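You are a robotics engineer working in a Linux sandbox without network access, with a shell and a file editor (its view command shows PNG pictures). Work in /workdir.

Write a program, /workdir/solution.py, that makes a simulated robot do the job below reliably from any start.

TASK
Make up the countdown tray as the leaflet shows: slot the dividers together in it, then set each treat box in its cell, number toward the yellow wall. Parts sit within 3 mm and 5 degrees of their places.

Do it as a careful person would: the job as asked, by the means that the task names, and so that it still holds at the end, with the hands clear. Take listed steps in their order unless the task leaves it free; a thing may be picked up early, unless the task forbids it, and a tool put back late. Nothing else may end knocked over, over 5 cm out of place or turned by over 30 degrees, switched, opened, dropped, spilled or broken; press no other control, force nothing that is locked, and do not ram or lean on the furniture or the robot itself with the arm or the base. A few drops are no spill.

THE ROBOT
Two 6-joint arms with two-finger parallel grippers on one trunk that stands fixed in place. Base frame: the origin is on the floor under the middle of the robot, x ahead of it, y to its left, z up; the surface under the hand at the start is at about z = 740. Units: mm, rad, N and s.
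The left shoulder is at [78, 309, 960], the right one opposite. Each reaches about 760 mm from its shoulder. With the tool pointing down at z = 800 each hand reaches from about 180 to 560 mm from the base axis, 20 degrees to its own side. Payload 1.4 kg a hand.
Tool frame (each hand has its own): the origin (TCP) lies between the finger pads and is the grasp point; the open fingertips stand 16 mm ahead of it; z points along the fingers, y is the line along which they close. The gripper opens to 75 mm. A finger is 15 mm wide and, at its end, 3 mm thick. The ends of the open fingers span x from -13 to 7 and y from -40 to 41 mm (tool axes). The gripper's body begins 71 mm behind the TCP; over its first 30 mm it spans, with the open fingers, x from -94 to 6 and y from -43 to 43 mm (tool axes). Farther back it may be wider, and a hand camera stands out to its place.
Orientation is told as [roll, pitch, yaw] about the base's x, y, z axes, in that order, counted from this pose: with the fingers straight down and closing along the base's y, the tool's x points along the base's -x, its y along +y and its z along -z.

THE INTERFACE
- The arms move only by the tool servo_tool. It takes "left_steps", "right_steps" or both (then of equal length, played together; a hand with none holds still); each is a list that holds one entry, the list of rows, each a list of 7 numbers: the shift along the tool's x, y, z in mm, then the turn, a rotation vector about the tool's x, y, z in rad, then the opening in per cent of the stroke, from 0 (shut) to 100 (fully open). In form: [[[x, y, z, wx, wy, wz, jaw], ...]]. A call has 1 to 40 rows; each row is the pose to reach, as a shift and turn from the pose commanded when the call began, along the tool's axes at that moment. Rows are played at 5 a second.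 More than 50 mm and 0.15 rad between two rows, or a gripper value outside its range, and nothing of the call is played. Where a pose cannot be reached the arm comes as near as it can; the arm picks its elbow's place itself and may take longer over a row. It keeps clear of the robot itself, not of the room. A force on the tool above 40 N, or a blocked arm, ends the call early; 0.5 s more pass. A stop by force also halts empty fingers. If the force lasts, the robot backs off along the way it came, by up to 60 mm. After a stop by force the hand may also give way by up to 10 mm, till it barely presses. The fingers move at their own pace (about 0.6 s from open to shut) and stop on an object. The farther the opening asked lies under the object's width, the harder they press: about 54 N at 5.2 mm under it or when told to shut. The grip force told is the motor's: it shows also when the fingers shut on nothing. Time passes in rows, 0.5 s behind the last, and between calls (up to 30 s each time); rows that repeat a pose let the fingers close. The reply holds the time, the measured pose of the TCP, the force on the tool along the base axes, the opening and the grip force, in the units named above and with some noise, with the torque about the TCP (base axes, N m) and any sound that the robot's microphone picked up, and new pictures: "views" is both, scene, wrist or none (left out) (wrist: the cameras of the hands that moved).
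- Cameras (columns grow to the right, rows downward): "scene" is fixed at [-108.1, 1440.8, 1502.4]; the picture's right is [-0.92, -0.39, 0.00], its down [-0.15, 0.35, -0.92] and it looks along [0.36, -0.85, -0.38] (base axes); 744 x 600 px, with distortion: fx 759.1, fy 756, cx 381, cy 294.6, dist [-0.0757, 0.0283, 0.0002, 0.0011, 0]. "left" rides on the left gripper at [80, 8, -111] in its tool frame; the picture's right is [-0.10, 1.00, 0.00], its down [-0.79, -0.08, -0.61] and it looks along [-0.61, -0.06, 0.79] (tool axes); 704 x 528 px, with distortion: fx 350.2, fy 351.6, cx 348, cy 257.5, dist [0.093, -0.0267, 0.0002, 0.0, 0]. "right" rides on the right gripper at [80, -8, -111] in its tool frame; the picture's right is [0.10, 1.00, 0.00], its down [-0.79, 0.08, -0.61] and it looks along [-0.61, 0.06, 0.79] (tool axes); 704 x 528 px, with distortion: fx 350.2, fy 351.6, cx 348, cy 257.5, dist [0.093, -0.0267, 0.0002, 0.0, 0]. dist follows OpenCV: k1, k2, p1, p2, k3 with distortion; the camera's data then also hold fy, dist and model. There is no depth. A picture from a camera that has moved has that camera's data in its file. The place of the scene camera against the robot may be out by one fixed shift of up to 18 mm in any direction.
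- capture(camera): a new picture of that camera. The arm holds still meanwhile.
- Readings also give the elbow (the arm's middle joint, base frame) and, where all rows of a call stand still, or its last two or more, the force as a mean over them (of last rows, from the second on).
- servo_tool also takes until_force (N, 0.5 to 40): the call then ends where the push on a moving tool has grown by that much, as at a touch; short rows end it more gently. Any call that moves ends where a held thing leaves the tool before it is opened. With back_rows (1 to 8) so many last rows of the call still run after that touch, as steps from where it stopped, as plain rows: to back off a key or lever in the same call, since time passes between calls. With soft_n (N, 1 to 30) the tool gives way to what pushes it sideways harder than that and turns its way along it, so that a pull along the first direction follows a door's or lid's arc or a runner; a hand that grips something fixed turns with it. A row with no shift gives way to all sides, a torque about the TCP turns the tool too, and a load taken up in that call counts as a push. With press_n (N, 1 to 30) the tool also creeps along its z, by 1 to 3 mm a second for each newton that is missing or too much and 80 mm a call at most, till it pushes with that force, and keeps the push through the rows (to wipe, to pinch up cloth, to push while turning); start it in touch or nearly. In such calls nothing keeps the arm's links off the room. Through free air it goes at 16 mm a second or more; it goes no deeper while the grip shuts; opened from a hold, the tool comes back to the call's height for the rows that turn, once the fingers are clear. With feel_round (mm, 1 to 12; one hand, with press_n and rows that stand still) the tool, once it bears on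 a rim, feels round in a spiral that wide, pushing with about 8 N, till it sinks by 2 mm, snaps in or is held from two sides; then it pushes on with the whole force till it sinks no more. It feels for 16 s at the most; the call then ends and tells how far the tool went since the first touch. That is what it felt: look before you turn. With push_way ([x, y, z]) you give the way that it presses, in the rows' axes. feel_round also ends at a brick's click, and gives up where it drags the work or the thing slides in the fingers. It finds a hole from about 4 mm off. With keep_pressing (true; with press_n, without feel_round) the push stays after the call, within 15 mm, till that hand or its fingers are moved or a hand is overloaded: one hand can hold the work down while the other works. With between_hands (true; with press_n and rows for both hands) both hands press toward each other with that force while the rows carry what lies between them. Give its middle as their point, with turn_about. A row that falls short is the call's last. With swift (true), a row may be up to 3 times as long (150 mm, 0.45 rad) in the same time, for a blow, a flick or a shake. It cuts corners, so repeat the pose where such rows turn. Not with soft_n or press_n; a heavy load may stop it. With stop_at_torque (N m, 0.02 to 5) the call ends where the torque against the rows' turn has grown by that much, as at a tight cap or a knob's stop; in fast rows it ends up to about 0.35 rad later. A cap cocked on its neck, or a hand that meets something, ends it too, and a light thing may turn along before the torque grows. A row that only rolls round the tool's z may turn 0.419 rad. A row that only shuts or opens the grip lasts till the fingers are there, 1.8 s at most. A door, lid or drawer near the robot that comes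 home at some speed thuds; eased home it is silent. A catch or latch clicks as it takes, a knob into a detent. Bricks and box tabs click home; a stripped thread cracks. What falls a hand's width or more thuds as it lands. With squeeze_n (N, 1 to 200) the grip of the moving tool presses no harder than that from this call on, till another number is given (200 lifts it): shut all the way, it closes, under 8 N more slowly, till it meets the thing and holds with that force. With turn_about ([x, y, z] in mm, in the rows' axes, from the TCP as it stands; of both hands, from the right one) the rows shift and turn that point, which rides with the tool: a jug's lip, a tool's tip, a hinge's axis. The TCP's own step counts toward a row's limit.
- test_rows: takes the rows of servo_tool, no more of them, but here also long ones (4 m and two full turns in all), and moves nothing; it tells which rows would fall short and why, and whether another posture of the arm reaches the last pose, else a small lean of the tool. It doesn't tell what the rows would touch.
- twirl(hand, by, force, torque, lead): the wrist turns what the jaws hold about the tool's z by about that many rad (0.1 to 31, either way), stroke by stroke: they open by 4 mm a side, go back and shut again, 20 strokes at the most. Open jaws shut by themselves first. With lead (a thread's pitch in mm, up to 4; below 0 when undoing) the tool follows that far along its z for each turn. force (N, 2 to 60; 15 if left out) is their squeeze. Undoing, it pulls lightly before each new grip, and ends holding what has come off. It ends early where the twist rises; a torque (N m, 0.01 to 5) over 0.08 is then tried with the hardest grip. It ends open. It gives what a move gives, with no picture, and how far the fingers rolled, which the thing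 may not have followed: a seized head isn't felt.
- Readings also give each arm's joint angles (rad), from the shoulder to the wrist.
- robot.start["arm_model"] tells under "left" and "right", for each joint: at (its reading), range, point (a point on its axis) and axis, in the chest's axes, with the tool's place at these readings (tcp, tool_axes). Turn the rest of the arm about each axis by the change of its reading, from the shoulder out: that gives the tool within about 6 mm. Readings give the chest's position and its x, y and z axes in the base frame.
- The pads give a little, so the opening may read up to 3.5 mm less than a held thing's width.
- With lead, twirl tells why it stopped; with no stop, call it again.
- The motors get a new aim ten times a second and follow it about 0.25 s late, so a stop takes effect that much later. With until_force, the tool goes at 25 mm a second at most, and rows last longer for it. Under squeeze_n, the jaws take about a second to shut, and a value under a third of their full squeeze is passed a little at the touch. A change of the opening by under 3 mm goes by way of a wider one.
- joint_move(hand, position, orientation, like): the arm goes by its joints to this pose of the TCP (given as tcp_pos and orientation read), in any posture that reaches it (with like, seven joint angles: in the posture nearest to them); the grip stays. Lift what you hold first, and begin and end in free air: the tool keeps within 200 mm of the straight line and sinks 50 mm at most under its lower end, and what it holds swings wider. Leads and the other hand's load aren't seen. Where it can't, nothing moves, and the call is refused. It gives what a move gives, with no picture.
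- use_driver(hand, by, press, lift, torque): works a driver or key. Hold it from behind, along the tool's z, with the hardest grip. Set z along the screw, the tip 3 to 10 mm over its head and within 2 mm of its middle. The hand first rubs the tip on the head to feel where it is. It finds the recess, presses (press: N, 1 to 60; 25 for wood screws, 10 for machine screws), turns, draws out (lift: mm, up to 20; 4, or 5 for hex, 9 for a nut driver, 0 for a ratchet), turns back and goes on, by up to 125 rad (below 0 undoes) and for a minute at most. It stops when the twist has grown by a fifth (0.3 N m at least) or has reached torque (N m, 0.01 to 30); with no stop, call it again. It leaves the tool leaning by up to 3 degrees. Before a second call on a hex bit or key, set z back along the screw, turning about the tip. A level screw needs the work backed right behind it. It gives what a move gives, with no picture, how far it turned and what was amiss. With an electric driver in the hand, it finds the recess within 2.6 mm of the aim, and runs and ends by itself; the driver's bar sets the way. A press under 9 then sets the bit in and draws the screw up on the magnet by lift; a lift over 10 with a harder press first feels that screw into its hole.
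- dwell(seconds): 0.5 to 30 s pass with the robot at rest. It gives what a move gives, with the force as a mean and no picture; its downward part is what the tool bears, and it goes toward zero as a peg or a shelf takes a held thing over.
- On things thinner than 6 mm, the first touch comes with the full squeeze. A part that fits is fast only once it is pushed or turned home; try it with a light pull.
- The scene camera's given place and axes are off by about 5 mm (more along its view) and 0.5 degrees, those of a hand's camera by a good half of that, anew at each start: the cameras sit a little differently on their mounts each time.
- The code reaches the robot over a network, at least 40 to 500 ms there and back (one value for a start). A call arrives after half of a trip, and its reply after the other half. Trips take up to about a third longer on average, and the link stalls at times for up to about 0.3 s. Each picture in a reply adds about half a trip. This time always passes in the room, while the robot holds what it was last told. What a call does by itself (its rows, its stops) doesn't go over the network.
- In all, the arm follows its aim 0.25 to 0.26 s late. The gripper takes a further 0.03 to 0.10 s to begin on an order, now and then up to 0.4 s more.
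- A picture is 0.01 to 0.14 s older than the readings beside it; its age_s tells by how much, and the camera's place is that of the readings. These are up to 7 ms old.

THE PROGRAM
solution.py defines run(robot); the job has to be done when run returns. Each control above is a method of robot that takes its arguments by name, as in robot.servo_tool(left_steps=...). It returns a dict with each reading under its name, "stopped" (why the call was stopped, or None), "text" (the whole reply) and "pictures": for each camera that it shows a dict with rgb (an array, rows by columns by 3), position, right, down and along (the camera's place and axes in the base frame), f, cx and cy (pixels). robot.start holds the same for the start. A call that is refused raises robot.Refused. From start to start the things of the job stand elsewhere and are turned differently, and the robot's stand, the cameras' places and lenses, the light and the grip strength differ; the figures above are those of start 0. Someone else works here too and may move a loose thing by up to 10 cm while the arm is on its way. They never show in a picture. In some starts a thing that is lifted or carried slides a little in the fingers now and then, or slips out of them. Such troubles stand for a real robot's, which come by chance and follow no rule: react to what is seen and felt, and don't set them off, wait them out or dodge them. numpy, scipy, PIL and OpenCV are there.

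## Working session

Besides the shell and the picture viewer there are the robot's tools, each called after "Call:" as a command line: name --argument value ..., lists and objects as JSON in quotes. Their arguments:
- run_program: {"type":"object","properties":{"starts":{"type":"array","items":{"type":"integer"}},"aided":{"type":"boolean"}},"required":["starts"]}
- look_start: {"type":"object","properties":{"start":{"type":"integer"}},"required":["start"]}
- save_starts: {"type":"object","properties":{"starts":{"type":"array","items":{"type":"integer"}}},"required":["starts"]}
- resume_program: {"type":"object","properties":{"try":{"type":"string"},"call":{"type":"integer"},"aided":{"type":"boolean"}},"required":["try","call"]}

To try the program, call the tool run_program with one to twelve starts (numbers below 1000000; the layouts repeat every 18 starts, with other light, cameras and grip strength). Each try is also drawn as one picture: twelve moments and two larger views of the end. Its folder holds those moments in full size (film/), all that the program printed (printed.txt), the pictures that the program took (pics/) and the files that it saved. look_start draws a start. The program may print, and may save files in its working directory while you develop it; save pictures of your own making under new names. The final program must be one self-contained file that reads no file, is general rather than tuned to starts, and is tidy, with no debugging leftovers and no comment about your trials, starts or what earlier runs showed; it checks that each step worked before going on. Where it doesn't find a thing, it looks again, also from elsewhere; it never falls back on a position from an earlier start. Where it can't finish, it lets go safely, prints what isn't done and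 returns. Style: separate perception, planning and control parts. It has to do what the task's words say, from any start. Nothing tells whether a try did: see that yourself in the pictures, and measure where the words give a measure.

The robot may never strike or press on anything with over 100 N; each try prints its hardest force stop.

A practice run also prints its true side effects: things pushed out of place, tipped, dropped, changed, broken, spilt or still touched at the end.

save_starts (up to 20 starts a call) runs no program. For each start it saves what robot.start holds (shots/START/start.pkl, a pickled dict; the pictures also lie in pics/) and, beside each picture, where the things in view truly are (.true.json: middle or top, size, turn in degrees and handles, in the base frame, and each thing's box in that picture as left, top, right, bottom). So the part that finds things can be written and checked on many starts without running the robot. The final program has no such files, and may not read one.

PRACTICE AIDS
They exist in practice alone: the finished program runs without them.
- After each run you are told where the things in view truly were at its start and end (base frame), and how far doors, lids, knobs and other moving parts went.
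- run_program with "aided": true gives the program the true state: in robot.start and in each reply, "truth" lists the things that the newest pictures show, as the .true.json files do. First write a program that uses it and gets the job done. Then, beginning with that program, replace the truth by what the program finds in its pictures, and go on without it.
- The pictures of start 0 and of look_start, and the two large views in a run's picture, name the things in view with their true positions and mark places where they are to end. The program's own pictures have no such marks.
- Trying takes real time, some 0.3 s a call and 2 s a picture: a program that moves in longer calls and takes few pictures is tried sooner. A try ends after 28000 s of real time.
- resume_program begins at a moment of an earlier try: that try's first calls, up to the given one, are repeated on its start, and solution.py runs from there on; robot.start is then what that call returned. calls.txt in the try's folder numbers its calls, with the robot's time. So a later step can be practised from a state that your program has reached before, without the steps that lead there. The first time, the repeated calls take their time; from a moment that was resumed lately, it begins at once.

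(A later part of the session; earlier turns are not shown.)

```bash
cd /workdir; ls; ls dev src runs; wc -l src/*.py; cat src/p1_geometry.py src/p2_job.py
```

```text
dev
pics
runs
shots
solution.py
src
start0
summ.py
dev:
C007.npy
M15.npy
base.py
build.sh
devlog.py
e2.py
fit0.py
kin.py
lib.py
mkviews.py
mont.py
pic.py
poses.pkl
replay.py
t1.py
t10.py
t11.py
t12.py
t13.py
t14.py
t15.py
t16.py
t17.py
t18.py
t19.py
t2.py
t3.py
t4.py
t5.py
t6.py
t7.py
t8.py
t9.py
views.pkl
vis0.py

runs:
002_start9
003_start15
004_start12
005_start20
006_start33

src:
p1_geometry.py
p2_job.py
p3_arm.py
p4_see.py
p4_things.py
p6_control.py
  123 src/p1_geometry.py
   38 src/p2_job.py
  130 src/p3_arm.py
  290 src/p4_see.py
  249 src/p4_things.py
  115 src/p6_control.py
  945 total
"""Make up the countdown tray: slot the four dividers in, then set the nine treat boxes in their cells.

The arms' readings are too coarse for the fits, so every hand picture is matched against the known
shapes (mat, tray, fingers, parts). That tells where the hand truly is and how it holds a part.
All places are in the board frame: origin on the mat under the tray's middle, x away from the
yellow wall, y toward the divider rack, z up. Units: mm, rad, N.

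Parts of this file: geometry, the job, arm model, perception, planning, control, the task.
"""
import itertools
import math

import cv2
import numpy as np

# ======================================================================================
# Geometry
# ======================================================================================

EYE = np.eye(3)
DOWN = np.diag([-1.0, 1.0, -1.0])
DEG = math.pi / 180


def rotation(vector):
    return cv2.Rodrigues(np.asarray(vector, float))[0]


def rotation_vector(matrix):
    skew_part = np.array([matrix[2, 1] - matrix[1, 2], matrix[0, 2] - matrix[2, 0], matrix[1, 0] - matrix[0, 1]]) / 2
    sine, cosine = np.linalg.norm(skew_part), (np.trace(matrix) - 1) / 2
    if sine < 1e-6:
        return skew_part if cosine > 0 else cv2.Rodrigues(np.ascontiguousarray(matrix))[0].ravel()
    return skew_part * math.atan2(sine, cosine) / sine


def frame(axes=EYE, origin=(0, 0, 0)):
    pose = np.eye(4)
    pose[:3, :3], pose[:3, 3] = axes, origin
    return pose


def shift(x=0.0, y=0.0, z=0.0):
    return frame(EYE, (x, y, z))


def turn(x=0.0, y=0.0, z=0.0):
    return frame(rotation((x, y, z)))


def inverse(pose):
    return frame(pose[:3, :3].T, -pose[:3, :3].T @ pose[:3, 3])


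def apply(pose, points):
    return np.asarray(points, float) @ pose[:3, :3].T + pose[:3, 3]


def step_pose(step):
    """Pose of a six-number step: shift, then rotation vector."""
    return frame(rotation(step[3:]), step[:3])


def pose_step(pose):
    return np.r_[pose[:3, 3], rotation_vector(pose[:3, :3])]


def adjoint(pose):
    """Carries a small step from the axes of `pose` into the axes that `pose` is given in."""
    axes, (x, y, z) = pose[:3, :3], pose[:3, 3]
    cross = np.array([[0, -z, y], [z, 0, -x], [-y, x, 0]])
    return np.block([[axes, cross @ axes], [np.zeros((3, 3)), axes]])


def spread(millimetres, degrees):
    """Covariance of a pose from standard deviations, one for all axes or one for each."""
    return np.diag(np.r_[np.broadcast_to(millimetres, 3), np.broadcast_to(degrees, 3) * DEG] ** 2)


def heading(pose):
    return math.atan2(pose[1, 0], pose[0, 0])


def lean(pose):
    return math.acos(min(1.0, max(-1.0, pose[2, 2])))


def wrap(angle):
    return (angle + math.pi) % (2 * math.pi) - math.pi


def unit(vectors):
    return vectors / np.maximum(np.linalg.norm(vectors, axis=-1, keepdims=True), 1e-9)


def hand_pose(position, yaw, pitch):
    """Tool pose with its camera looking along `yaw` and the fingers tipped that way by `pitch`."""
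    return frame(rotation((0, 0, yaw)) @ rotation((0, -pitch, 0)) @ DOWN, position)


def corners(low, high):
    return np.array(list(itertools.product(*zip(low, high))), float)


def points_along(start, end, spacing, margin=0.0):
    """Evenly spaced points on a line, and its direction at each."""
    start, end = np.asarray(start, float), np.asarray(end, float)
    length = np.linalg.norm(end - start)
    count = max(1, int((length - 2 * margin) / spacing))
    way = (end - start) / length
    distances = margin + (np.arange(count) + 0.5) * (length - 2 * margin) / count
    return start + distances[:, None] * way, np.tile(way, (count, 1))


def ray_hits_block(eye, points, low, high):
    """Which sight lines from `eye` to `points` pass through the block between `low` and `high`."""
    rays = points - eye
    rays = np.where(np.abs(rays) < 1e-9, 1e-9, rays)
    first, second = (np.asarray(low) - eye) / rays, (np.asarray(high) - eye) / rays
    enter, leave = np.minimum(first, second).max(1), np.maximum(first, second).min(1)
    return (enter < leave) & (leave > 0) & (enter < 1)


# ======================================================================================
# The job: shapes and colours of the things, and the leaflet's steps
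# ======================================================================================

MAT_HEIGHT = 746.0                                   # of the mat's top, in the robot's base frame
TABLE = -6.0
MAT = ((-115.0, -450.0, TABLE), (185.0, 350.0, 0.0))
GRID_PITCH = 10.0
RACK = {"black": (125.0, 209.0), "purple": (167.0, 251.0)}         # y of the rack's places

# Each thing's own frame has its origin in the middle of its underside; a box's number lies toward -x.
TRAY = ((-84.5, -84.5, 0.0), (84.5, 84.5, 32.0))
LINER = ((-78.0, -78.0, 4.0), (78.0, 78.0, 31.0))                  # the room inside the tray
TRAY_FLOOR = 4.0
CELL_PITCH = 53.0
DIVIDER = ((-80.5, -1.5, 0.0), (80.5, 1.5, 28.0))
BOX = ((-23.5, -23.5, 0.0), (23.5, 23.5, 42.5))
KNOB_X, KNOB_RADIUS, KNOB_TOP = 11.5, 7.0, 57.5


def cell(row, column):
    return shift(row * CELL_PITCH, column * CELL_PITCH, TRAY_FLOOR)


DIVIDER_STEPS = [("black", cell(0.5, 0) @ turn(z=90 * DEG)), ("black", cell(-0.5, 0) @ turn(z=90 * DEG)),
                 ("purple", cell(0, -0.5)), ("purple", cell(0, 0.5))]
BOX_STEPS = {"green": cell(1, -1), "white": cell(1, 0), "orange": cell(1, 1),
             "red": cell(0, -1), "yellow": cell(0, 0), "purple": cell(0, 1),
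             "black": cell(-1, -1), "pink": cell(-1, 0), "teal": cell(-1, 1)}

# Shares of red and green in per cent, and the range of lightness, all counted from the grey of the mat.
COLOURS = [("black", 36.3, 31.5, 0.08, 0.45), ("purple", 35.4, 21.4, 0.2, 0.9), ("green", 35.8, 45.6, 0.25, 1.0),
           ("orange", 57.0, 30.0, 0.35, 1.1), ("pink", 41.0, 28.6, 0.45, 1.5), ("red", 61.0, 20.0, 0.25, 0.85),
           ("teal", 20.0, 39.7, 0.25, 0.95), ("white", 35.8, 33.1, 0.8, 1.5), ("white", 34.0, 33.2, 1.35, 2.0),
           ("yellow", 46.5, 38.4, 0.5, 1.5), ("wood", 41.8, 33.9, 0.5, 1.5), ("wood", 46.0, 33.0, 0.25, 0.8),
           ("grey", 33.3, 33.3, 0.4, 1.15)]
```

```bash
cd /workdir; cat src/p3_arm.py src/p6_control.py
```

```text
# ======================================================================================
# Arm model: kinematics, and the readings' errors as learnt from the pictures
# ======================================================================================

SIDE = {"left": 1, "right": -1}
UPPER_ARM, FOREARM, FOREARM_BEND = 264.0, math.hypot(60, 245), math.atan2(60, 245)
SHOULDER_OFFSET, WRIST_LINK, HAND_LENGTH, HAND_OFFSET = 20.0, 74.0, 166.3, 44.0
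JOINT_LOW = np.array([-2.583, -1.536, FOREARM_BEND, -1.536, 0.035, -2.059])
JOINT_HIGH = np.array([3.019, 2.059, 3.054, 1.536, 3.107, 2.059])
BACKLASH = 0.0025                                    # play of the first joint, to either side


def arm_root(hand):
    return shift(60.0, 300.0 * SIDE[hand], 960.0)


def forward(hand, joints):
    """Tool pose in the frame of the arm's root."""
    side = SIDE[hand]
    upper, fore, wrist = joints[1], joints[1] + joints[2] - FOREARM_BEND, joints[1] + joints[2] + joints[3]
    link, across = np.array([math.sin(wrist), 0, math.cos(wrist)]), np.array([math.cos(wrist), 0, -math.sin(wrist)])
    centre = WRIST_LINK * link + [SHOULDER_OFFSET + UPPER_ARM * math.sin(upper) + FOREARM * math.sin(fore), 0,
                                  UPPER_ARM * math.cos(upper) + FOREARM * math.cos(fore)]
    z = math.sin(joints[4]) * link + [0, -side * math.cos(joints[4]), 0]
    axes = rotation(-side * joints[5] * z) @ np.array([across, np.cross(z, across), z]).T
    return turn(z=-side * joints[0]) @ frame(axes, centre + HAND_LENGTH * z + HAND_OFFSET * axes[:, 0])


def backward(hand, pose):
    """Joint angles for a tool pose in the frame of the arm's root; the elbow is straight if it is too far."""
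    side = SIDE[hand]
    centre = pose[:3, 3] - HAND_LENGTH * pose[:3, 2] - HAND_OFFSET * pose[:3, 0]
    azimuth = math.atan2(centre[1], centre[0])
    x, _, z = (rotation((0, 0, -azimuth)) @ pose[:3, :3]).T
    wrist = math.atan2(z[0], z[2]) % (2 * math.pi)
    out = math.hypot(centre[0], centre[1]) - WRIST_LINK * math.sin(wrist) - SHOULDER_OFFSET
    up = centre[2] - WRIST_LINK * math.cos(wrist)
    cosine = min(1.0, max(-1.0, (out ** 2 + up ** 2 - UPPER_ARM ** 2 - FOREARM ** 2) / (2 * UPPER_ARM * FOREARM)))
    bend = math.acos(cosine)
    upper = math.atan2(out, up) - math.atan2(FOREARM * math.sin(bend), UPPER_ARM + FOREARM * cosine)
    across = np.array([math.cos(wrist), 0, -math.sin(wrist)])
    roll = -side * math.atan2(np.cross(across, x) @ z, across @ x)
    elbow = bend + FOREARM_BEND
    return np.array([-side * azimuth, upper, elbow, wrist - upper - elbow, math.acos(min(1.0, max(-1.0, -side * z[1]))), roll])


def within_range(joints):
    return np.clip(joints, JOINT_LOW + [0.01, 0.01, 0.12, 0.01, 0.01, 0.01], JOINT_HIGH - 0.01)


def joint_margin(joints):
    """How far the nearest joint is from the end of its range; a straight elbow counts as one."""
    margins = np.minimum(joints - JOINT_LOW, JOINT_HIGH - joints)
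    margins[2] -= 0.25
    return float(margins.min())


def gravity_levers(hand, joints):
    """Rough share of the arm's weight that each of the joints 2 to 5 bears."""
    hand_mass = apply(forward(hand, np.r_[0.0, joints[1:]]), (-HAND_OFFSET, 0, -110))
    elbow = SHOULDER_OFFSET + UPPER_ARM * math.sin(joints[1])
    wrist = elbow + FOREARM * math.sin(joints[1] + joints[2] - FOREARM_BEND)
    return np.array([(hand_mass[0] + 0.7 * elbow) / 700, (hand_mass[0] - elbow) / 250,
                     (hand_mass[0] - wrist) / 100, -SIDE[hand] * hand_mass[1] / 50])


class ArmModel:
    """Kalman filter that learns where a hand truly is in the board frame, given the joints' readings."""

    ROOT, OFFSETS, SAG, MOUNT, PLAY, LOCAL = slice(0, 6), slice(6, 11), slice(11, 15), slice(15, 21), 21, slice(22, 28)
    LOCAL_SPREAD = spread(0.5, 0.1)

    def __init__(self, hand, mount):
        self.hand, self.mount = hand, mount
        self.root = shift(z=-MAT_HEIGHT) @ arm_root(hand)
        self.state = np.zeros(28)
        self.state[4], self.state[self.SAG] = -1.2 * DEG, np.array([0.65, 0.2, 0.45, 0.5]) * DEG
        deviations = np.r_[30, 30, 4, np.array([0.5, 0.6, 3]) * DEG, np.array([1, 1.5, 2, 2.5, 2.5]) * DEG,
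                           np.full(4, 0.3 * DEG), np.full(3, 1.0), np.full(3, 0.3 * DEG), BACKLASH]
        self.covariance = np.diag(np.r_[deviations ** 2, np.diag(self.LOCAL_SPREAD)])

    def tool(self, joints, state=None):
        state = self.state if state is None else state
        true = joints + np.r_[state[self.PLAY], state[self.OFFSETS]] + np.r_[0, state[self.SAG] * gravity_levers(self.hand, joints), 0]
        return (self.root @ step_pose(state[self.ROOT]) @ forward(self.hand, true)
                @ step_pose(state[self.MOUNT]) @ step_pose(state[self.LOCAL]))

    def joints_for(self, pose):
        """Readings at which the tool truly has this pose."""
        to_root = inverse(self.root @ step_pose(self.state[self.ROOT]))
        wanted = backward(self.hand, to_root @ pose)
        joints = wanted - np.r_[0, self.state[self.OFFSETS]]
        for _ in range(3):
            joints = joints + wanted - backward(self.hand, to_root @ self.tool(joints))
        return joints

    def _sensitivity(self, joints, state):
        back = inverse(self.tool(joints, state))
        return np.stack([pose_step(back @ self.tool(joints, state + 1e-4 * way)) / 1e-4 for way in np.eye(len(state))], 1)

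    def camera(self, joints):
        """Expected camera pose, and its covariance in the camera's axes."""
        change = adjoint(inverse(self.mount)) @ self._sensitivity(joints, self.state)
        return self.tool(joints) @ self.mount, change @ self.covariance @ change.T

    def moved(self, before, after, centred):
        """Let the short-lived errors fade over a move; `centred` if it ended with a dither."""
        keep = math.exp(-np.abs(after - before).max() / 0.25 - 0.05)
        scale = np.ones(len(self.state))
        scale[self.PLAY], scale[self.LOCAL] = 0.0, keep
        play = 0.0 if centred else np.clip(self.state[self.PLAY] - (after[0] - before[0]), -BACKLASH, BACKLASH)
        self.state *= scale
        self.state[self.PLAY] = play
        self.covariance *= np.outer(scale, scale)
        self.covariance[self.PLAY, self.PLAY] = (0.7 * BACKLASH) ** 2
        self.covariance[self.LOCAL, self.LOCAL] += (1 - keep ** 2) * self.LOCAL_SPREAD

    def observe(self, joints, camera, covariance):
        """Take in a measured camera pose with its covariance in the camera's axes."""
        measured = camera @ inverse(self.mount)
        noise = adjoint(self.mount) @ covariance @ adjoint(self.mount).T + spread(0.1, 0.03)
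        state = self.state
        for _ in range(2):
            change = self._sensitivity(joints, state)
            gain = self.covariance @ change.T @ np.linalg.inv(change @ self.covariance @ change.T + noise)
            surprise = pose_step(inverse(self.tool(joints, state)) @ measured) + change @ (state - self.state)
            state = self.state + gain @ surprise
        self.state, self.covariance = state, self.covariance - gain @ change @ self.covariance


# ======================================================================================
# Control: moving one arm and looking through its camera
# ======================================================================================

OPEN = 75.0
DITHER = (0.016, -0.014, 0.012, -0.010, 0.008, -0.006, 0.004, -0.002)
DITHER_SHARES = np.array([0.8, 1.0, -1.0, 1.0, 0.6, 0.6])


def picture_pose(picture):
    return frame(np.array([picture["right"], picture["down"], picture["along"]], float).T, picture["position"])


class Arm:
    """One arm: plays paths, keeps its model up to date and takes pictures."""

    def __init__(self, robot, hand):
        self.robot, self.hand, self.opening, self.stopped = robot, hand, OPEN, None
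        self.cast = np.full(3, 1 / 3)
        self._read(robot.start)
        self.command = self.reading
        mount = np.array([[-0.097 * SIDE[hand], -0.787, -0.609], [0.995, -0.077 * SIDE[hand], -0.06 * SIDE[hand]], [0, -0.612, 0.791]])
        left, _, right = np.linalg.svd(mount)
        self.model = ArmModel(hand, frame(left @ right, (80, 8 * SIDE[hand], -111.5)))
        self.mount_covariance = adjoint(self.model.mount) @ spread((3, 3, 4), 0.3) @ adjoint(self.model.mount).T

    def _read(self, reply):
        roll, pitch, yaw = reply[self.hand + "_orientation"]
        pose = shift(*reply[self.hand + "_tcp_pos"]) @ turn(z=yaw) @ turn(y=pitch) @ turn(x=roll) @ frame(DOWN)
        self.reading = inverse(arm_root(self.hand)) @ pose
        self.joints = backward(self.hand, self.reading)
        self.gap = reply[self.hand + "_finger_gap"]

    @property
    def pose(self):
        """Where the tool truly is."""
        return self.model.tool(self.joints)

    def play(self, path, opening=None, centred=False, **options):
        """Play a path of joint readings, one to a row. False if the robot stopped it."""
        self.opening = self.opening if opening is None else opening
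        poses = [forward(self.hand, within_range(joints)) for joints in path]
        while poses:
            part, poses = poses[:40], poses[40:]
            rows = [[*map(float, pose_step(inverse(self.command) @ pose)), 100 * self.opening / OPEN] for pose in part]
            reply = self.robot.servo_tool(**{self.hand + "_steps": [rows]}, **options)
            before, self.command, self.stopped = self.joints, part[-1], reply["stopped"]
            self._read(reply)
            self.model.moved(before, self.joints, centred)
            if "out of reach" in reply["text"] or np.linalg.norm((self.reading - self.command)[:3, 3]) > 40:
                self.stopped = self.stopped or "fell short"
            if self.stopped:
                self.command = self.reading
                return False
        return True

    def path_to(self, goal, speed=200.0, start=None):
        """Rows along the joints from the commanded pose to these joint readings."""
        start = backward(self.hand, self.command) if start is None else start
        fine = [forward(self.hand, start + (goal - start) * share) for share in np.linspace(0, 1, 9)]
        steps = np.array([pose_step(inverse(a) @ b) for a, b in zip(fine, fine[1:])])
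        count = math.ceil(8 * max(np.linalg.norm(steps[:, :3], axis=1).max() / (speed / 5), np.linalg.norm(steps[:, 3:], axis=1).max() / 0.13, 0.01))
        return [start + (goal - start) * (row + 1) / count for row in range(count)]

    def go(self, *poses, speed=200.0, dither=False, opening=None, **options):
        """Move through these true tool poses; a fading dither at the end shakes off the joints' friction."""
        path = []
        for pose in poses:
            path += self.path_to(self.model.joints_for(pose), speed, path[-1] if path else None)
        if dither:
            path += [path[-1] + swing * DITHER_SHARES for swing in DITHER] + [path[-1]]
        return self.play(path, opening, dither, **options)

    def grip(self, opening, **options):
        return self.play([backward(self.hand, self.command)], opening, **options)

    def capture(self):
        return View(self.robot.capture(camera=self.hand)["pictures"][self.hand])

    def learn_mount(self, view):
        fit = fit_fingers(view, self.hand, self.gap, self.model.mount, self.mount_covariance + spread(0.3, 0.02))
        if fit.inliers >= 35:
            self.model.mount, self.mount_covariance = inverse(fit.pose), fit.covariance
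        return fit.inliers >= 35

    def locate(self, view, tray=None):
        """Find the camera's pose for a picture taken at the present joints."""
        view.hidden = hand_mask(view, self.hand, self.gap, self.model.mount, 3)
        fit = fit_board(view, *self.model.camera(self.joints), tray)
        view.on_board = board_fit_is_good(fit)
        if view.on_board:
            covariance = np.linalg.inv(fit.information + np.linalg.inv(spread(100, 30)))
            self.model.observe(self.joints, inverse(fit.pose), adjoint(fit.pose) @ covariance @ adjoint(fit.pose).T)
        view.camera = self.pose @ self.model.mount
        grey = mat_grey(view)
        self.cast = self.cast if grey is None else grey / grey.sum()
        view.palette = Palette(0.97 * view.level * self.cast if grey is None else grey)
        view.fit = fit
        return view

    def look(self, tray):
        return self.locate(self.capture(), tray)


def find_board(arm, view):
    """Look for the board in a picture and place the arm's root by it. Gives the board's pose on the table."""
    camera = arm.pose @ arm.model.mount
    fits = [(fit_board(view, inverse(guess) @ camera, spread(8, 2)), guess) for guess in guess_board(view, camera)]
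    fit, guess = max(fits, key=lambda pair: pair[0].inliers)
    if not board_fit_is_good(fit) or tray_inliers(fit) < 35:
        return None
    tray = camera @ fit.pose
    return shift(*tray[:2, 3]) @ turn(z=heading(tray)), fit
```

```bash
cd /workdir; cat src/p4_see.py
```

```text
# ======================================================================================
# Perception: matching known shapes to a picture
# ======================================================================================

class View:
    """One picture of a hand camera. `camera` is its pose in the board frame, once that is known."""

    def __init__(self, picture):
        self.rgb = picture["rgb"].astype(np.float32)
        self.size = np.array(self.rgb.shape[1::-1])
        self.focal = np.array([picture["f"], picture.get("fy", picture["f"])])
        self.centre = np.array([picture["cx"], picture["cy"]])
        self.distortion = np.array(picture.get("dist", np.zeros(5)), float)
        self.level = float(np.percentile(self.rgb[::4, ::4].sum(-1), 70))
        self.hidden = np.zeros(self.rgb.shape[:2], np.uint8)       # pixels that the hand covers
        self.camera = self.palette = self.labels = None
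        self.on_board = False

    def project(self, points):
        """Pixels of points given in the camera's frame."""
        flat = points[..., :2] / np.maximum(points[..., 2:], 1e-3)
        square = np.minimum((flat ** 2).sum(-1, keepdims=True), 3.0)
        k1, k2, p1, p2, k3 = self.distortion
        skew = 2 * flat * (flat @ [p2, p1])[..., None] + square * [p2, p1]
        return (flat * (1 + square * (k1 + square * (k2 + square * k3))) + skew) * self.focal + self.centre

    def rays(self, pixels):
        """Sight lines, in the camera's frame, of these pixels."""
        matrix = np.array([[self.focal[0], 0, self.centre[0]], [0, self.focal[1], self.centre[1]], [0, 0, 1]])
        flat = cv2.undistortPoints(np.asarray(pixels, float).reshape(-1, 1, 2), matrix, self.distortion).reshape(-1, 2)
        return np.c_[flat, np.ones(len(flat))]

    def inside(self, pixels, margin=2):
        """Which pixels lie in the picture and beside the hand."""
        nearest = np.clip(np.round(pixels), 0, self.size - 1).astype(int)
        return ((pixels >= margin) & (pixels <= self.size - 1 - margin)).all(-1) & (self.hidden[nearest[..., 1], nearest[..., 0]] == 0)

    def shows(self, points, margin=2):
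        return (points[..., 2] > 20) & self.inside(self.project(points), margin)

    def sample(self, pixels, image=None):
        if not pixels.size:
            return np.zeros(pixels.shape[:-1] + (3,))
        places = pixels.reshape(len(pixels), -1, 2).astype(np.float32)
        values = cv2.remap(self.rgb if image is None else image, places, None, cv2.INTER_LINEAR, borderMode=cv2.BORDER_REPLICATE)
        return values.reshape(*pixels.shape[:-1], -1)


class Profiles:
    """Colours across a shape's edges. `pose` takes the shape's points into the camera's frame."""

    def __init__(self, view, pose, points, ways, reach):
        shown = view.shows(apply(pose, points), 4)
        self.view, self.points, self.ways, self.reach = view, points[shown], ways[shown], reach
        self.pixels = view.project(apply(pose, self.points))
        along = unit(view.project(apply(pose, self.points + 0.1 * self.ways)) - self.pixels)
        self.normals = along[:, ::-1] * [1, -1]
        across, beside = np.arange(-reach - 3, reach + 4), np.array([-1.5, 0, 1.5])
        places = (self.pixels[:, None, None] + across[:, None, None] * self.normals[:, None, None]
                  + beside[:, None] * along[:, None, None])
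        self.colours = view.sample(places).mean(2)
        self.light = self.colours.sum(-1)
        self.warmth = (self.colours[..., 0] - self.colours[..., 2]) / (self.light + 10)

    def at(self, values, offset):
        """A profile's values `offset` pixels along the normal from each place that is searched."""
        return values[:, 3 + offset:values.shape[1] - 3 + offset]

    def slope(self, values):
        return self.at(values, 1) - self.at(values, -1) + 0.4 * (self.at(values, 2) - self.at(values, -2))

    def matches(self, strength, allowed, least, weight=1.0):
        """The strongest allowed peak of each profile, as rows of point, normal, pixel and weight."""
        peaks = (strength[:, 1:-1] >= strength[:, :-2]) & (strength[:, 1:-1] >= strength[:, 2:]) & allowed[:, 1:-1]
        nearness = 1 - 0.3 * (np.arange(1 - self.reach, self.reach) / self.reach) ** 2
        rows, best = np.arange(len(strength)), (strength[:, 1:-1] * peaks * nearness).argmax(1) + 1
        before, top, after = (strength[rows, best + step] for step in (-1, 0, 1))
        offset = best - self.reach + np.clip((before - after) / np.minimum(2 * (before - 2 * top + after), -1e-6), -0.5, 0.5)
        pixels = self.pixels + self.normals * offset[:, None]
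        found = peaks[rows, best - 1] & (top > least) & self.view.inside(pixels, 4)
        return np.c_[self.points, self.normals, pixels, np.broadcast_to(weight, len(rows))][found]


class Fit:
    """Pose of a shape in the camera's frame, fitted to its edges, starting from an expected pose.

    `find_edges(pose, reach)` gives the matches within `reach` pixels. Covariances are in the shape's axes.
    """

    def __init__(self, view, expected, covariance, find_edges, reaches, start=None):
        self.view, self.pose = view, expected if start is None else start
        prior = np.linalg.inv(covariance)
        for reach in reaches:
            self.matches = find_edges(self.pose, reach)
            scale = max(reach / 3, 0.7)
            for _ in range(3):
                self.errors, change = self._linearise()
                weights = self.matches[:, 7] / (1 + (self.errors / scale) ** 2) ** 2 / scale ** 2
                self.information = (change * weights[:, None]).T @ change
                pull = change.T @ (weights * self.errors) - prior @ pose_step(inverse(expected) @ self.pose)
                self.pose = self.pose @ step_pose(np.linalg.solve(self.information + prior, pull))
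        self.covariance = np.linalg.inv(self.information + prior)
        self.inliers = int((np.abs(self.errors) < 0.8).sum())
        self.share = self.inliers / max(len(self.errors), 1)

    def _linearise(self):
        points, normals, found = self.matches[:, :3], self.matches[:, 3:5], self.matches[:, 5:7]
        seen = apply(self.pose, points)
        pixels = self.view.project(seen)
        slopes = np.stack([((self.view.project(seen + 0.01 * axis) - pixels) * normals).sum(1) / 0.01
                           for axis in self.pose[:3, :3].T], 1)
        return ((found - pixels) * normals).sum(1), np.hstack([slopes, np.cross(points, slopes)])


def reaches_from(pixels):
    """Search widths that narrow down from this many pixels."""
    reaches = [int(min(max(pixels, 4), 45))]
    while reaches[-1] > 4:
        reaches.append(max(4, int(reaches[-1] * 0.6)))
    return reaches + [3, 3, 2]


def block_edges(eye, block, spacing, faces_seen=1, margin=1.5):
    """Points on those edges of a block that bound one face seen from `eye` (its outline) or two (its creases).

    On the outline the profiles' normals point into the block.
    """
    bounds = np.array(block, float)
    seen = np.array([eye < bounds[0], eye > bounds[1]])
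    points, ways = [np.zeros((0, 3))], [np.zeros((0, 3))]
    for axis, end_a, end_b in itertools.product(range(3), (0, 1), (0, 1)):
        a, b = (axis + 1) % 3, (axis + 2) % 3
        if int(seen[end_a, a]) + int(seen[end_b, b]) == faces_seen:
            line = bounds.copy()
            line[:, a], line[:, b] = bounds[end_a, a], bounds[end_b, b]
            if np.cross(line[1] - line[0], line[0] - eye) @ (bounds.mean(0) - line[0]) < 0:
                line = line[::-1]
            along, way = points_along(*line, spacing, min(margin, 0.3 * np.ptp(line[:, axis])))
            points.append(along)
            ways.append(way)
    return np.vstack(points), np.vstack(ways)


def join(lines):
    points, ways = zip(*lines)
    return np.vstack(points), np.vstack(ways)


# ---- The board: mat outline, tray outline and the mat's grid --------------------------

def _board_lines():
    (x0, y0, _), (x1, y1, _) = MAT
    ring = [(x0, y0, 0), (x0, y1, 0), (x1, y1, 0), (x1, y0, 0), (x0, y0, 0)]
    x0, y0, x1, y1 = x0 + GRID_PITCH, y0 + GRID_PITCH, x1 - GRID_PITCH, y1 - GRID_PITCH
    grid = ([points_along((x, y0, 0), (x, y1, 0), GRID_PITCH) for x in np.arange(x0, x1 + 1, GRID_PITCH)]
            + [points_along((x0, y, 0), (x1, y, 0), GRID_PITCH) for y in np.arange(y0, y1 + 1, GRID_PITCH)])
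    return join([points_along(a, b, 8, 3) for a, b in zip(ring, ring[1:])]), join(grid)


MAT_OUTLINE, MAT_GRID = _board_lines()
MAT_WARMTH = 0.075                                   # the grey mat stays below this, wood and card lie above


def mat_border_matches(view, pose, points, ways, reach):
    """Edges with the grey mat on one side and wood or card on the other."""
    across = Profiles(view, pose, points, ways, reach)
    on_mat = (across.at(across.warmth, -3) < MAT_WARMTH) & (across.at(across.light, -3) > 0.45 * view.level)
    on_wood = np.maximum(across.at(across.warmth, 2), across.at(across.warmth, 3)) > MAT_WARMTH + 0.015
    return across.matches(across.slope(across.colours[..., 0] - across.colours[..., 2]), on_mat & on_wood, 18, 0.2)


def grid_matches(view, pose, points, ways, reach):
    """Thin bright lines on the mat, where they lie far enough apart in the picture."""
    across = Profiles(view, pose, points, ways, reach)
    neighbours = view.project(apply(pose, across.points + GRID_PITCH * across.ways[:, [1, 0, 2]]))
    light, at = across.light, across.at
    ridge = 2 * at(light, 0) + at(light, 1) + at(light, -1) - 2 * at(light, 2) - 2 * at(light, -2)
    plain = ((np.abs(((neighbours - across.pixels) * across.normals).sum(1)) > max(6, 2.1 * reach))
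             & (light.min(1) > 0.45 * view.level) & (np.ptp(across.colours, axis=2) < 1.2 * MAT_WARMTH * light).all(1))
    even = np.abs(at(light, 3) - at(light, -3)) < 0.5 * ridge
    return across.matches(ridge / (at(light, 0) + 1), even & plain[:, None], 0.035, 0.2)


def fit_board(view, camera, covariance, tray=None):
    """Fit the mat, starting from an expected camera pose with its covariance in the camera's axes.

    Where the tray's pose is not known yet, the tray stands at the origin and is fitted along.
    """
    to_tray = np.eye(4) if tray is None else inverse(tray)

    def find_edges(pose, reach):
        eye = inverse(pose)[:3, 3]

        def unhidden(points, ways):
            free = ~ray_hits_block(apply(to_tray, eye), apply(to_tray, points), (-88, -88, -1), (88, 88, 34))
            return points[free], ways[free]

        borders = [unhidden(*MAT_OUTLINE)] + ([block_edges(eye, TRAY, 4)] if tray is None else [])
        found = [mat_border_matches(view, pose, *join(borders), reach)]
        if reach <= (3 if tray is None else 10):
            found.append(grid_matches(view, pose, *unhidden(*MAT_GRID), reach))
        return np.vstack(found)

    deviations = np.sqrt(np.diag(covariance))
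    pixels = 3.5 * view.focal[0] * (deviations[:3].max() / max(camera[2, 3], 100) + deviations[3:].max())
    return Fit(view, inverse(camera), adjoint(camera) @ (4 * covariance) @ adjoint(camera).T, find_edges, reaches_from(pixels))


def board_fit_is_good(fit):
    return fit.inliers >= 100 and fit.share >= 0.7


def tray_inliers(fit):
    return int(((np.abs(fit.errors) < 0.8) & (fit.matches[:, 2] > 1)).sum())


def guess_board(view, camera):
    """Likely poses of the board in the frame of `camera`, best first: the mat and tray seen as from above."""
    cell, low, high = 8.0, np.array([100.0, -900.0]), np.array([1000.0, 900.0])
    x, y = np.meshgrid(np.arange(low[0], high[0], cell), np.arange(low[1], high[1], cell), indexing="ij")
    seen = apply(inverse(camera), np.stack([x, y, np.full(x.shape, 5.0)], -1))
    colours = view.sample(view.project(seen), cv2.blur(view.rgb, (5, 5)))
    light = colours.sum(-1)
    grey = (np.ptp(colours, axis=-1) < MAT_WARMTH * light) & (light > 0.65 * view.level)
    wood = (colours[..., 0] - colours[..., 2] > (MAT_WARMTH + 0.015) * light) & (light > 0.5 * view.level)
    evidence = ((grey * 1.0 - wood) * view.shows(seen)).astype(np.float32)
    dx, dy = np.meshgrid(np.arange(-45, 46) * cell, np.arange(-68, 69) * cell, indexing="ij")
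    guesses = []
    for yaw in np.arange(-30, 31, 5) * DEG:
        local = np.stack([dx, dy], -1) @ rotation((0, 0, yaw))[:2, :2]

        def within(block, margin):
            return ((local > np.array(block[0][:2]) - margin) & (local < np.array(block[1][:2]) + margin)).all(-1)

        template = 2.0 * within(MAT, 0) - within(MAT, 40) - 4.0 * within(TRAY, 0)
        score = cv2.filter2D(evidence, -1, template.astype(np.float32), borderType=cv2.BORDER_CONSTANT)
        best = np.unravel_index(score.argmax(), score.shape)
        guesses.append((float(score.max()), shift(x[best], y[best]) @ turn(z=yaw)))
    return [pose for _, pose in sorted(guesses, key=lambda guess: -guess[0])[:3]]


# ---- The hand itself --------------------------------------------------------------------

FINGER_FACE, FINGER_TIP = 7.5, 11.7                  # x and z of the finger's corner that the camera sees
FINGER_BACKS = ((2.0, 6.0, 8.3, 21.3), (2.6, 6.5, 8.8, 21.7))      # thickness of either finger ...
FINGER_LEVELS = (8.7, -13.3, -19.3, -50.3)                         # ... at these z


def finger_lines(hand, gap):
    """Points on the outline of the fingers' backs and tips, with normals that point off the fingers."""
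    backs, tips = [], []
    for way, thickness in zip((-SIDE[hand], SIDE[hand]), FINGER_BACKS):
        knots = [(FINGER_FACE, way * (gap / 2 + y), z) for y, z in zip(thickness, FINGER_LEVELS)][::way]
        backs += [points_along(*knots[:2], 2), points_along(*knots[2:], 2)]
        middle = way * (gap / 2 + 1.1)
        tips.append(points_along((FINGER_FACE, middle - 0.5, FINGER_TIP), (FINGER_FACE, middle + 0.5, FINGER_TIP), 0.24))
    return join(backs), join(tips)


def fit_fingers(view, hand, gap, mount, covariance):
    """Fit the open fingers: this gives the camera's true place on the hand."""
    backs, tips = finger_lines(hand, gap)

    def find_edges(pose, reach):
        found = []
        for (points, ways), weight in ((backs, 0.3), (tips, 1.0))[:1 if reach > 12 else 2]:
            across = Profiles(view, pose, points, ways, reach)
            dark = (across.at(across.light, -3) < 0.75 * view.level) & (np.abs(across.at(across.warmth, -3)) < 0.13)
            found.append(across.matches(across.slope(across.light), dark, 80, weight))
        return np.vstack(found)

    return Fit(view, inverse(mount), covariance, find_edges, (30, 20, 13, 12, 10, 5, 3, 2, 2))


def hand_mask(view, hand, gap, mount, margin):
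    """Pixels that the hand covers, with `margin` pixels to spare."""
    mask = np.zeros(view.rgb.shape[:2], np.uint8)
    solids = [corners((-94, -43, -125), (8, 43, -71))]
    for way in (-1, 1):
        sections = ((FINGER_TIP + 0.5, -8, 2.6), (-16, -20, 7), (-54, -55, 23.5), (-71, -90, 23.5))
        rings = [corners((far, way * gap / 2, z), (FINGER_FACE, way * (gap / 2 + thickness), z)) for z, far, thickness in sections]
        solids += [np.vstack(pair) for pair in zip(rings, rings[1:])]
    slider = SIDE[hand] * (gap / 2 + 23.5)
    solids.append(corners((-20, slider, -77), (8, slider - SIDE[hand] * 58, -66)))
    for solid in solids:
        pixels = view.project(apply(inverse(mount), solid))
        cv2.fillConvexPoly(mask, cv2.convexHull(np.round(pixels).astype(np.int32)), 1)
    return cv2.dilate(mask, np.ones((2 * margin + 1, 2 * margin + 1), np.uint8))
```

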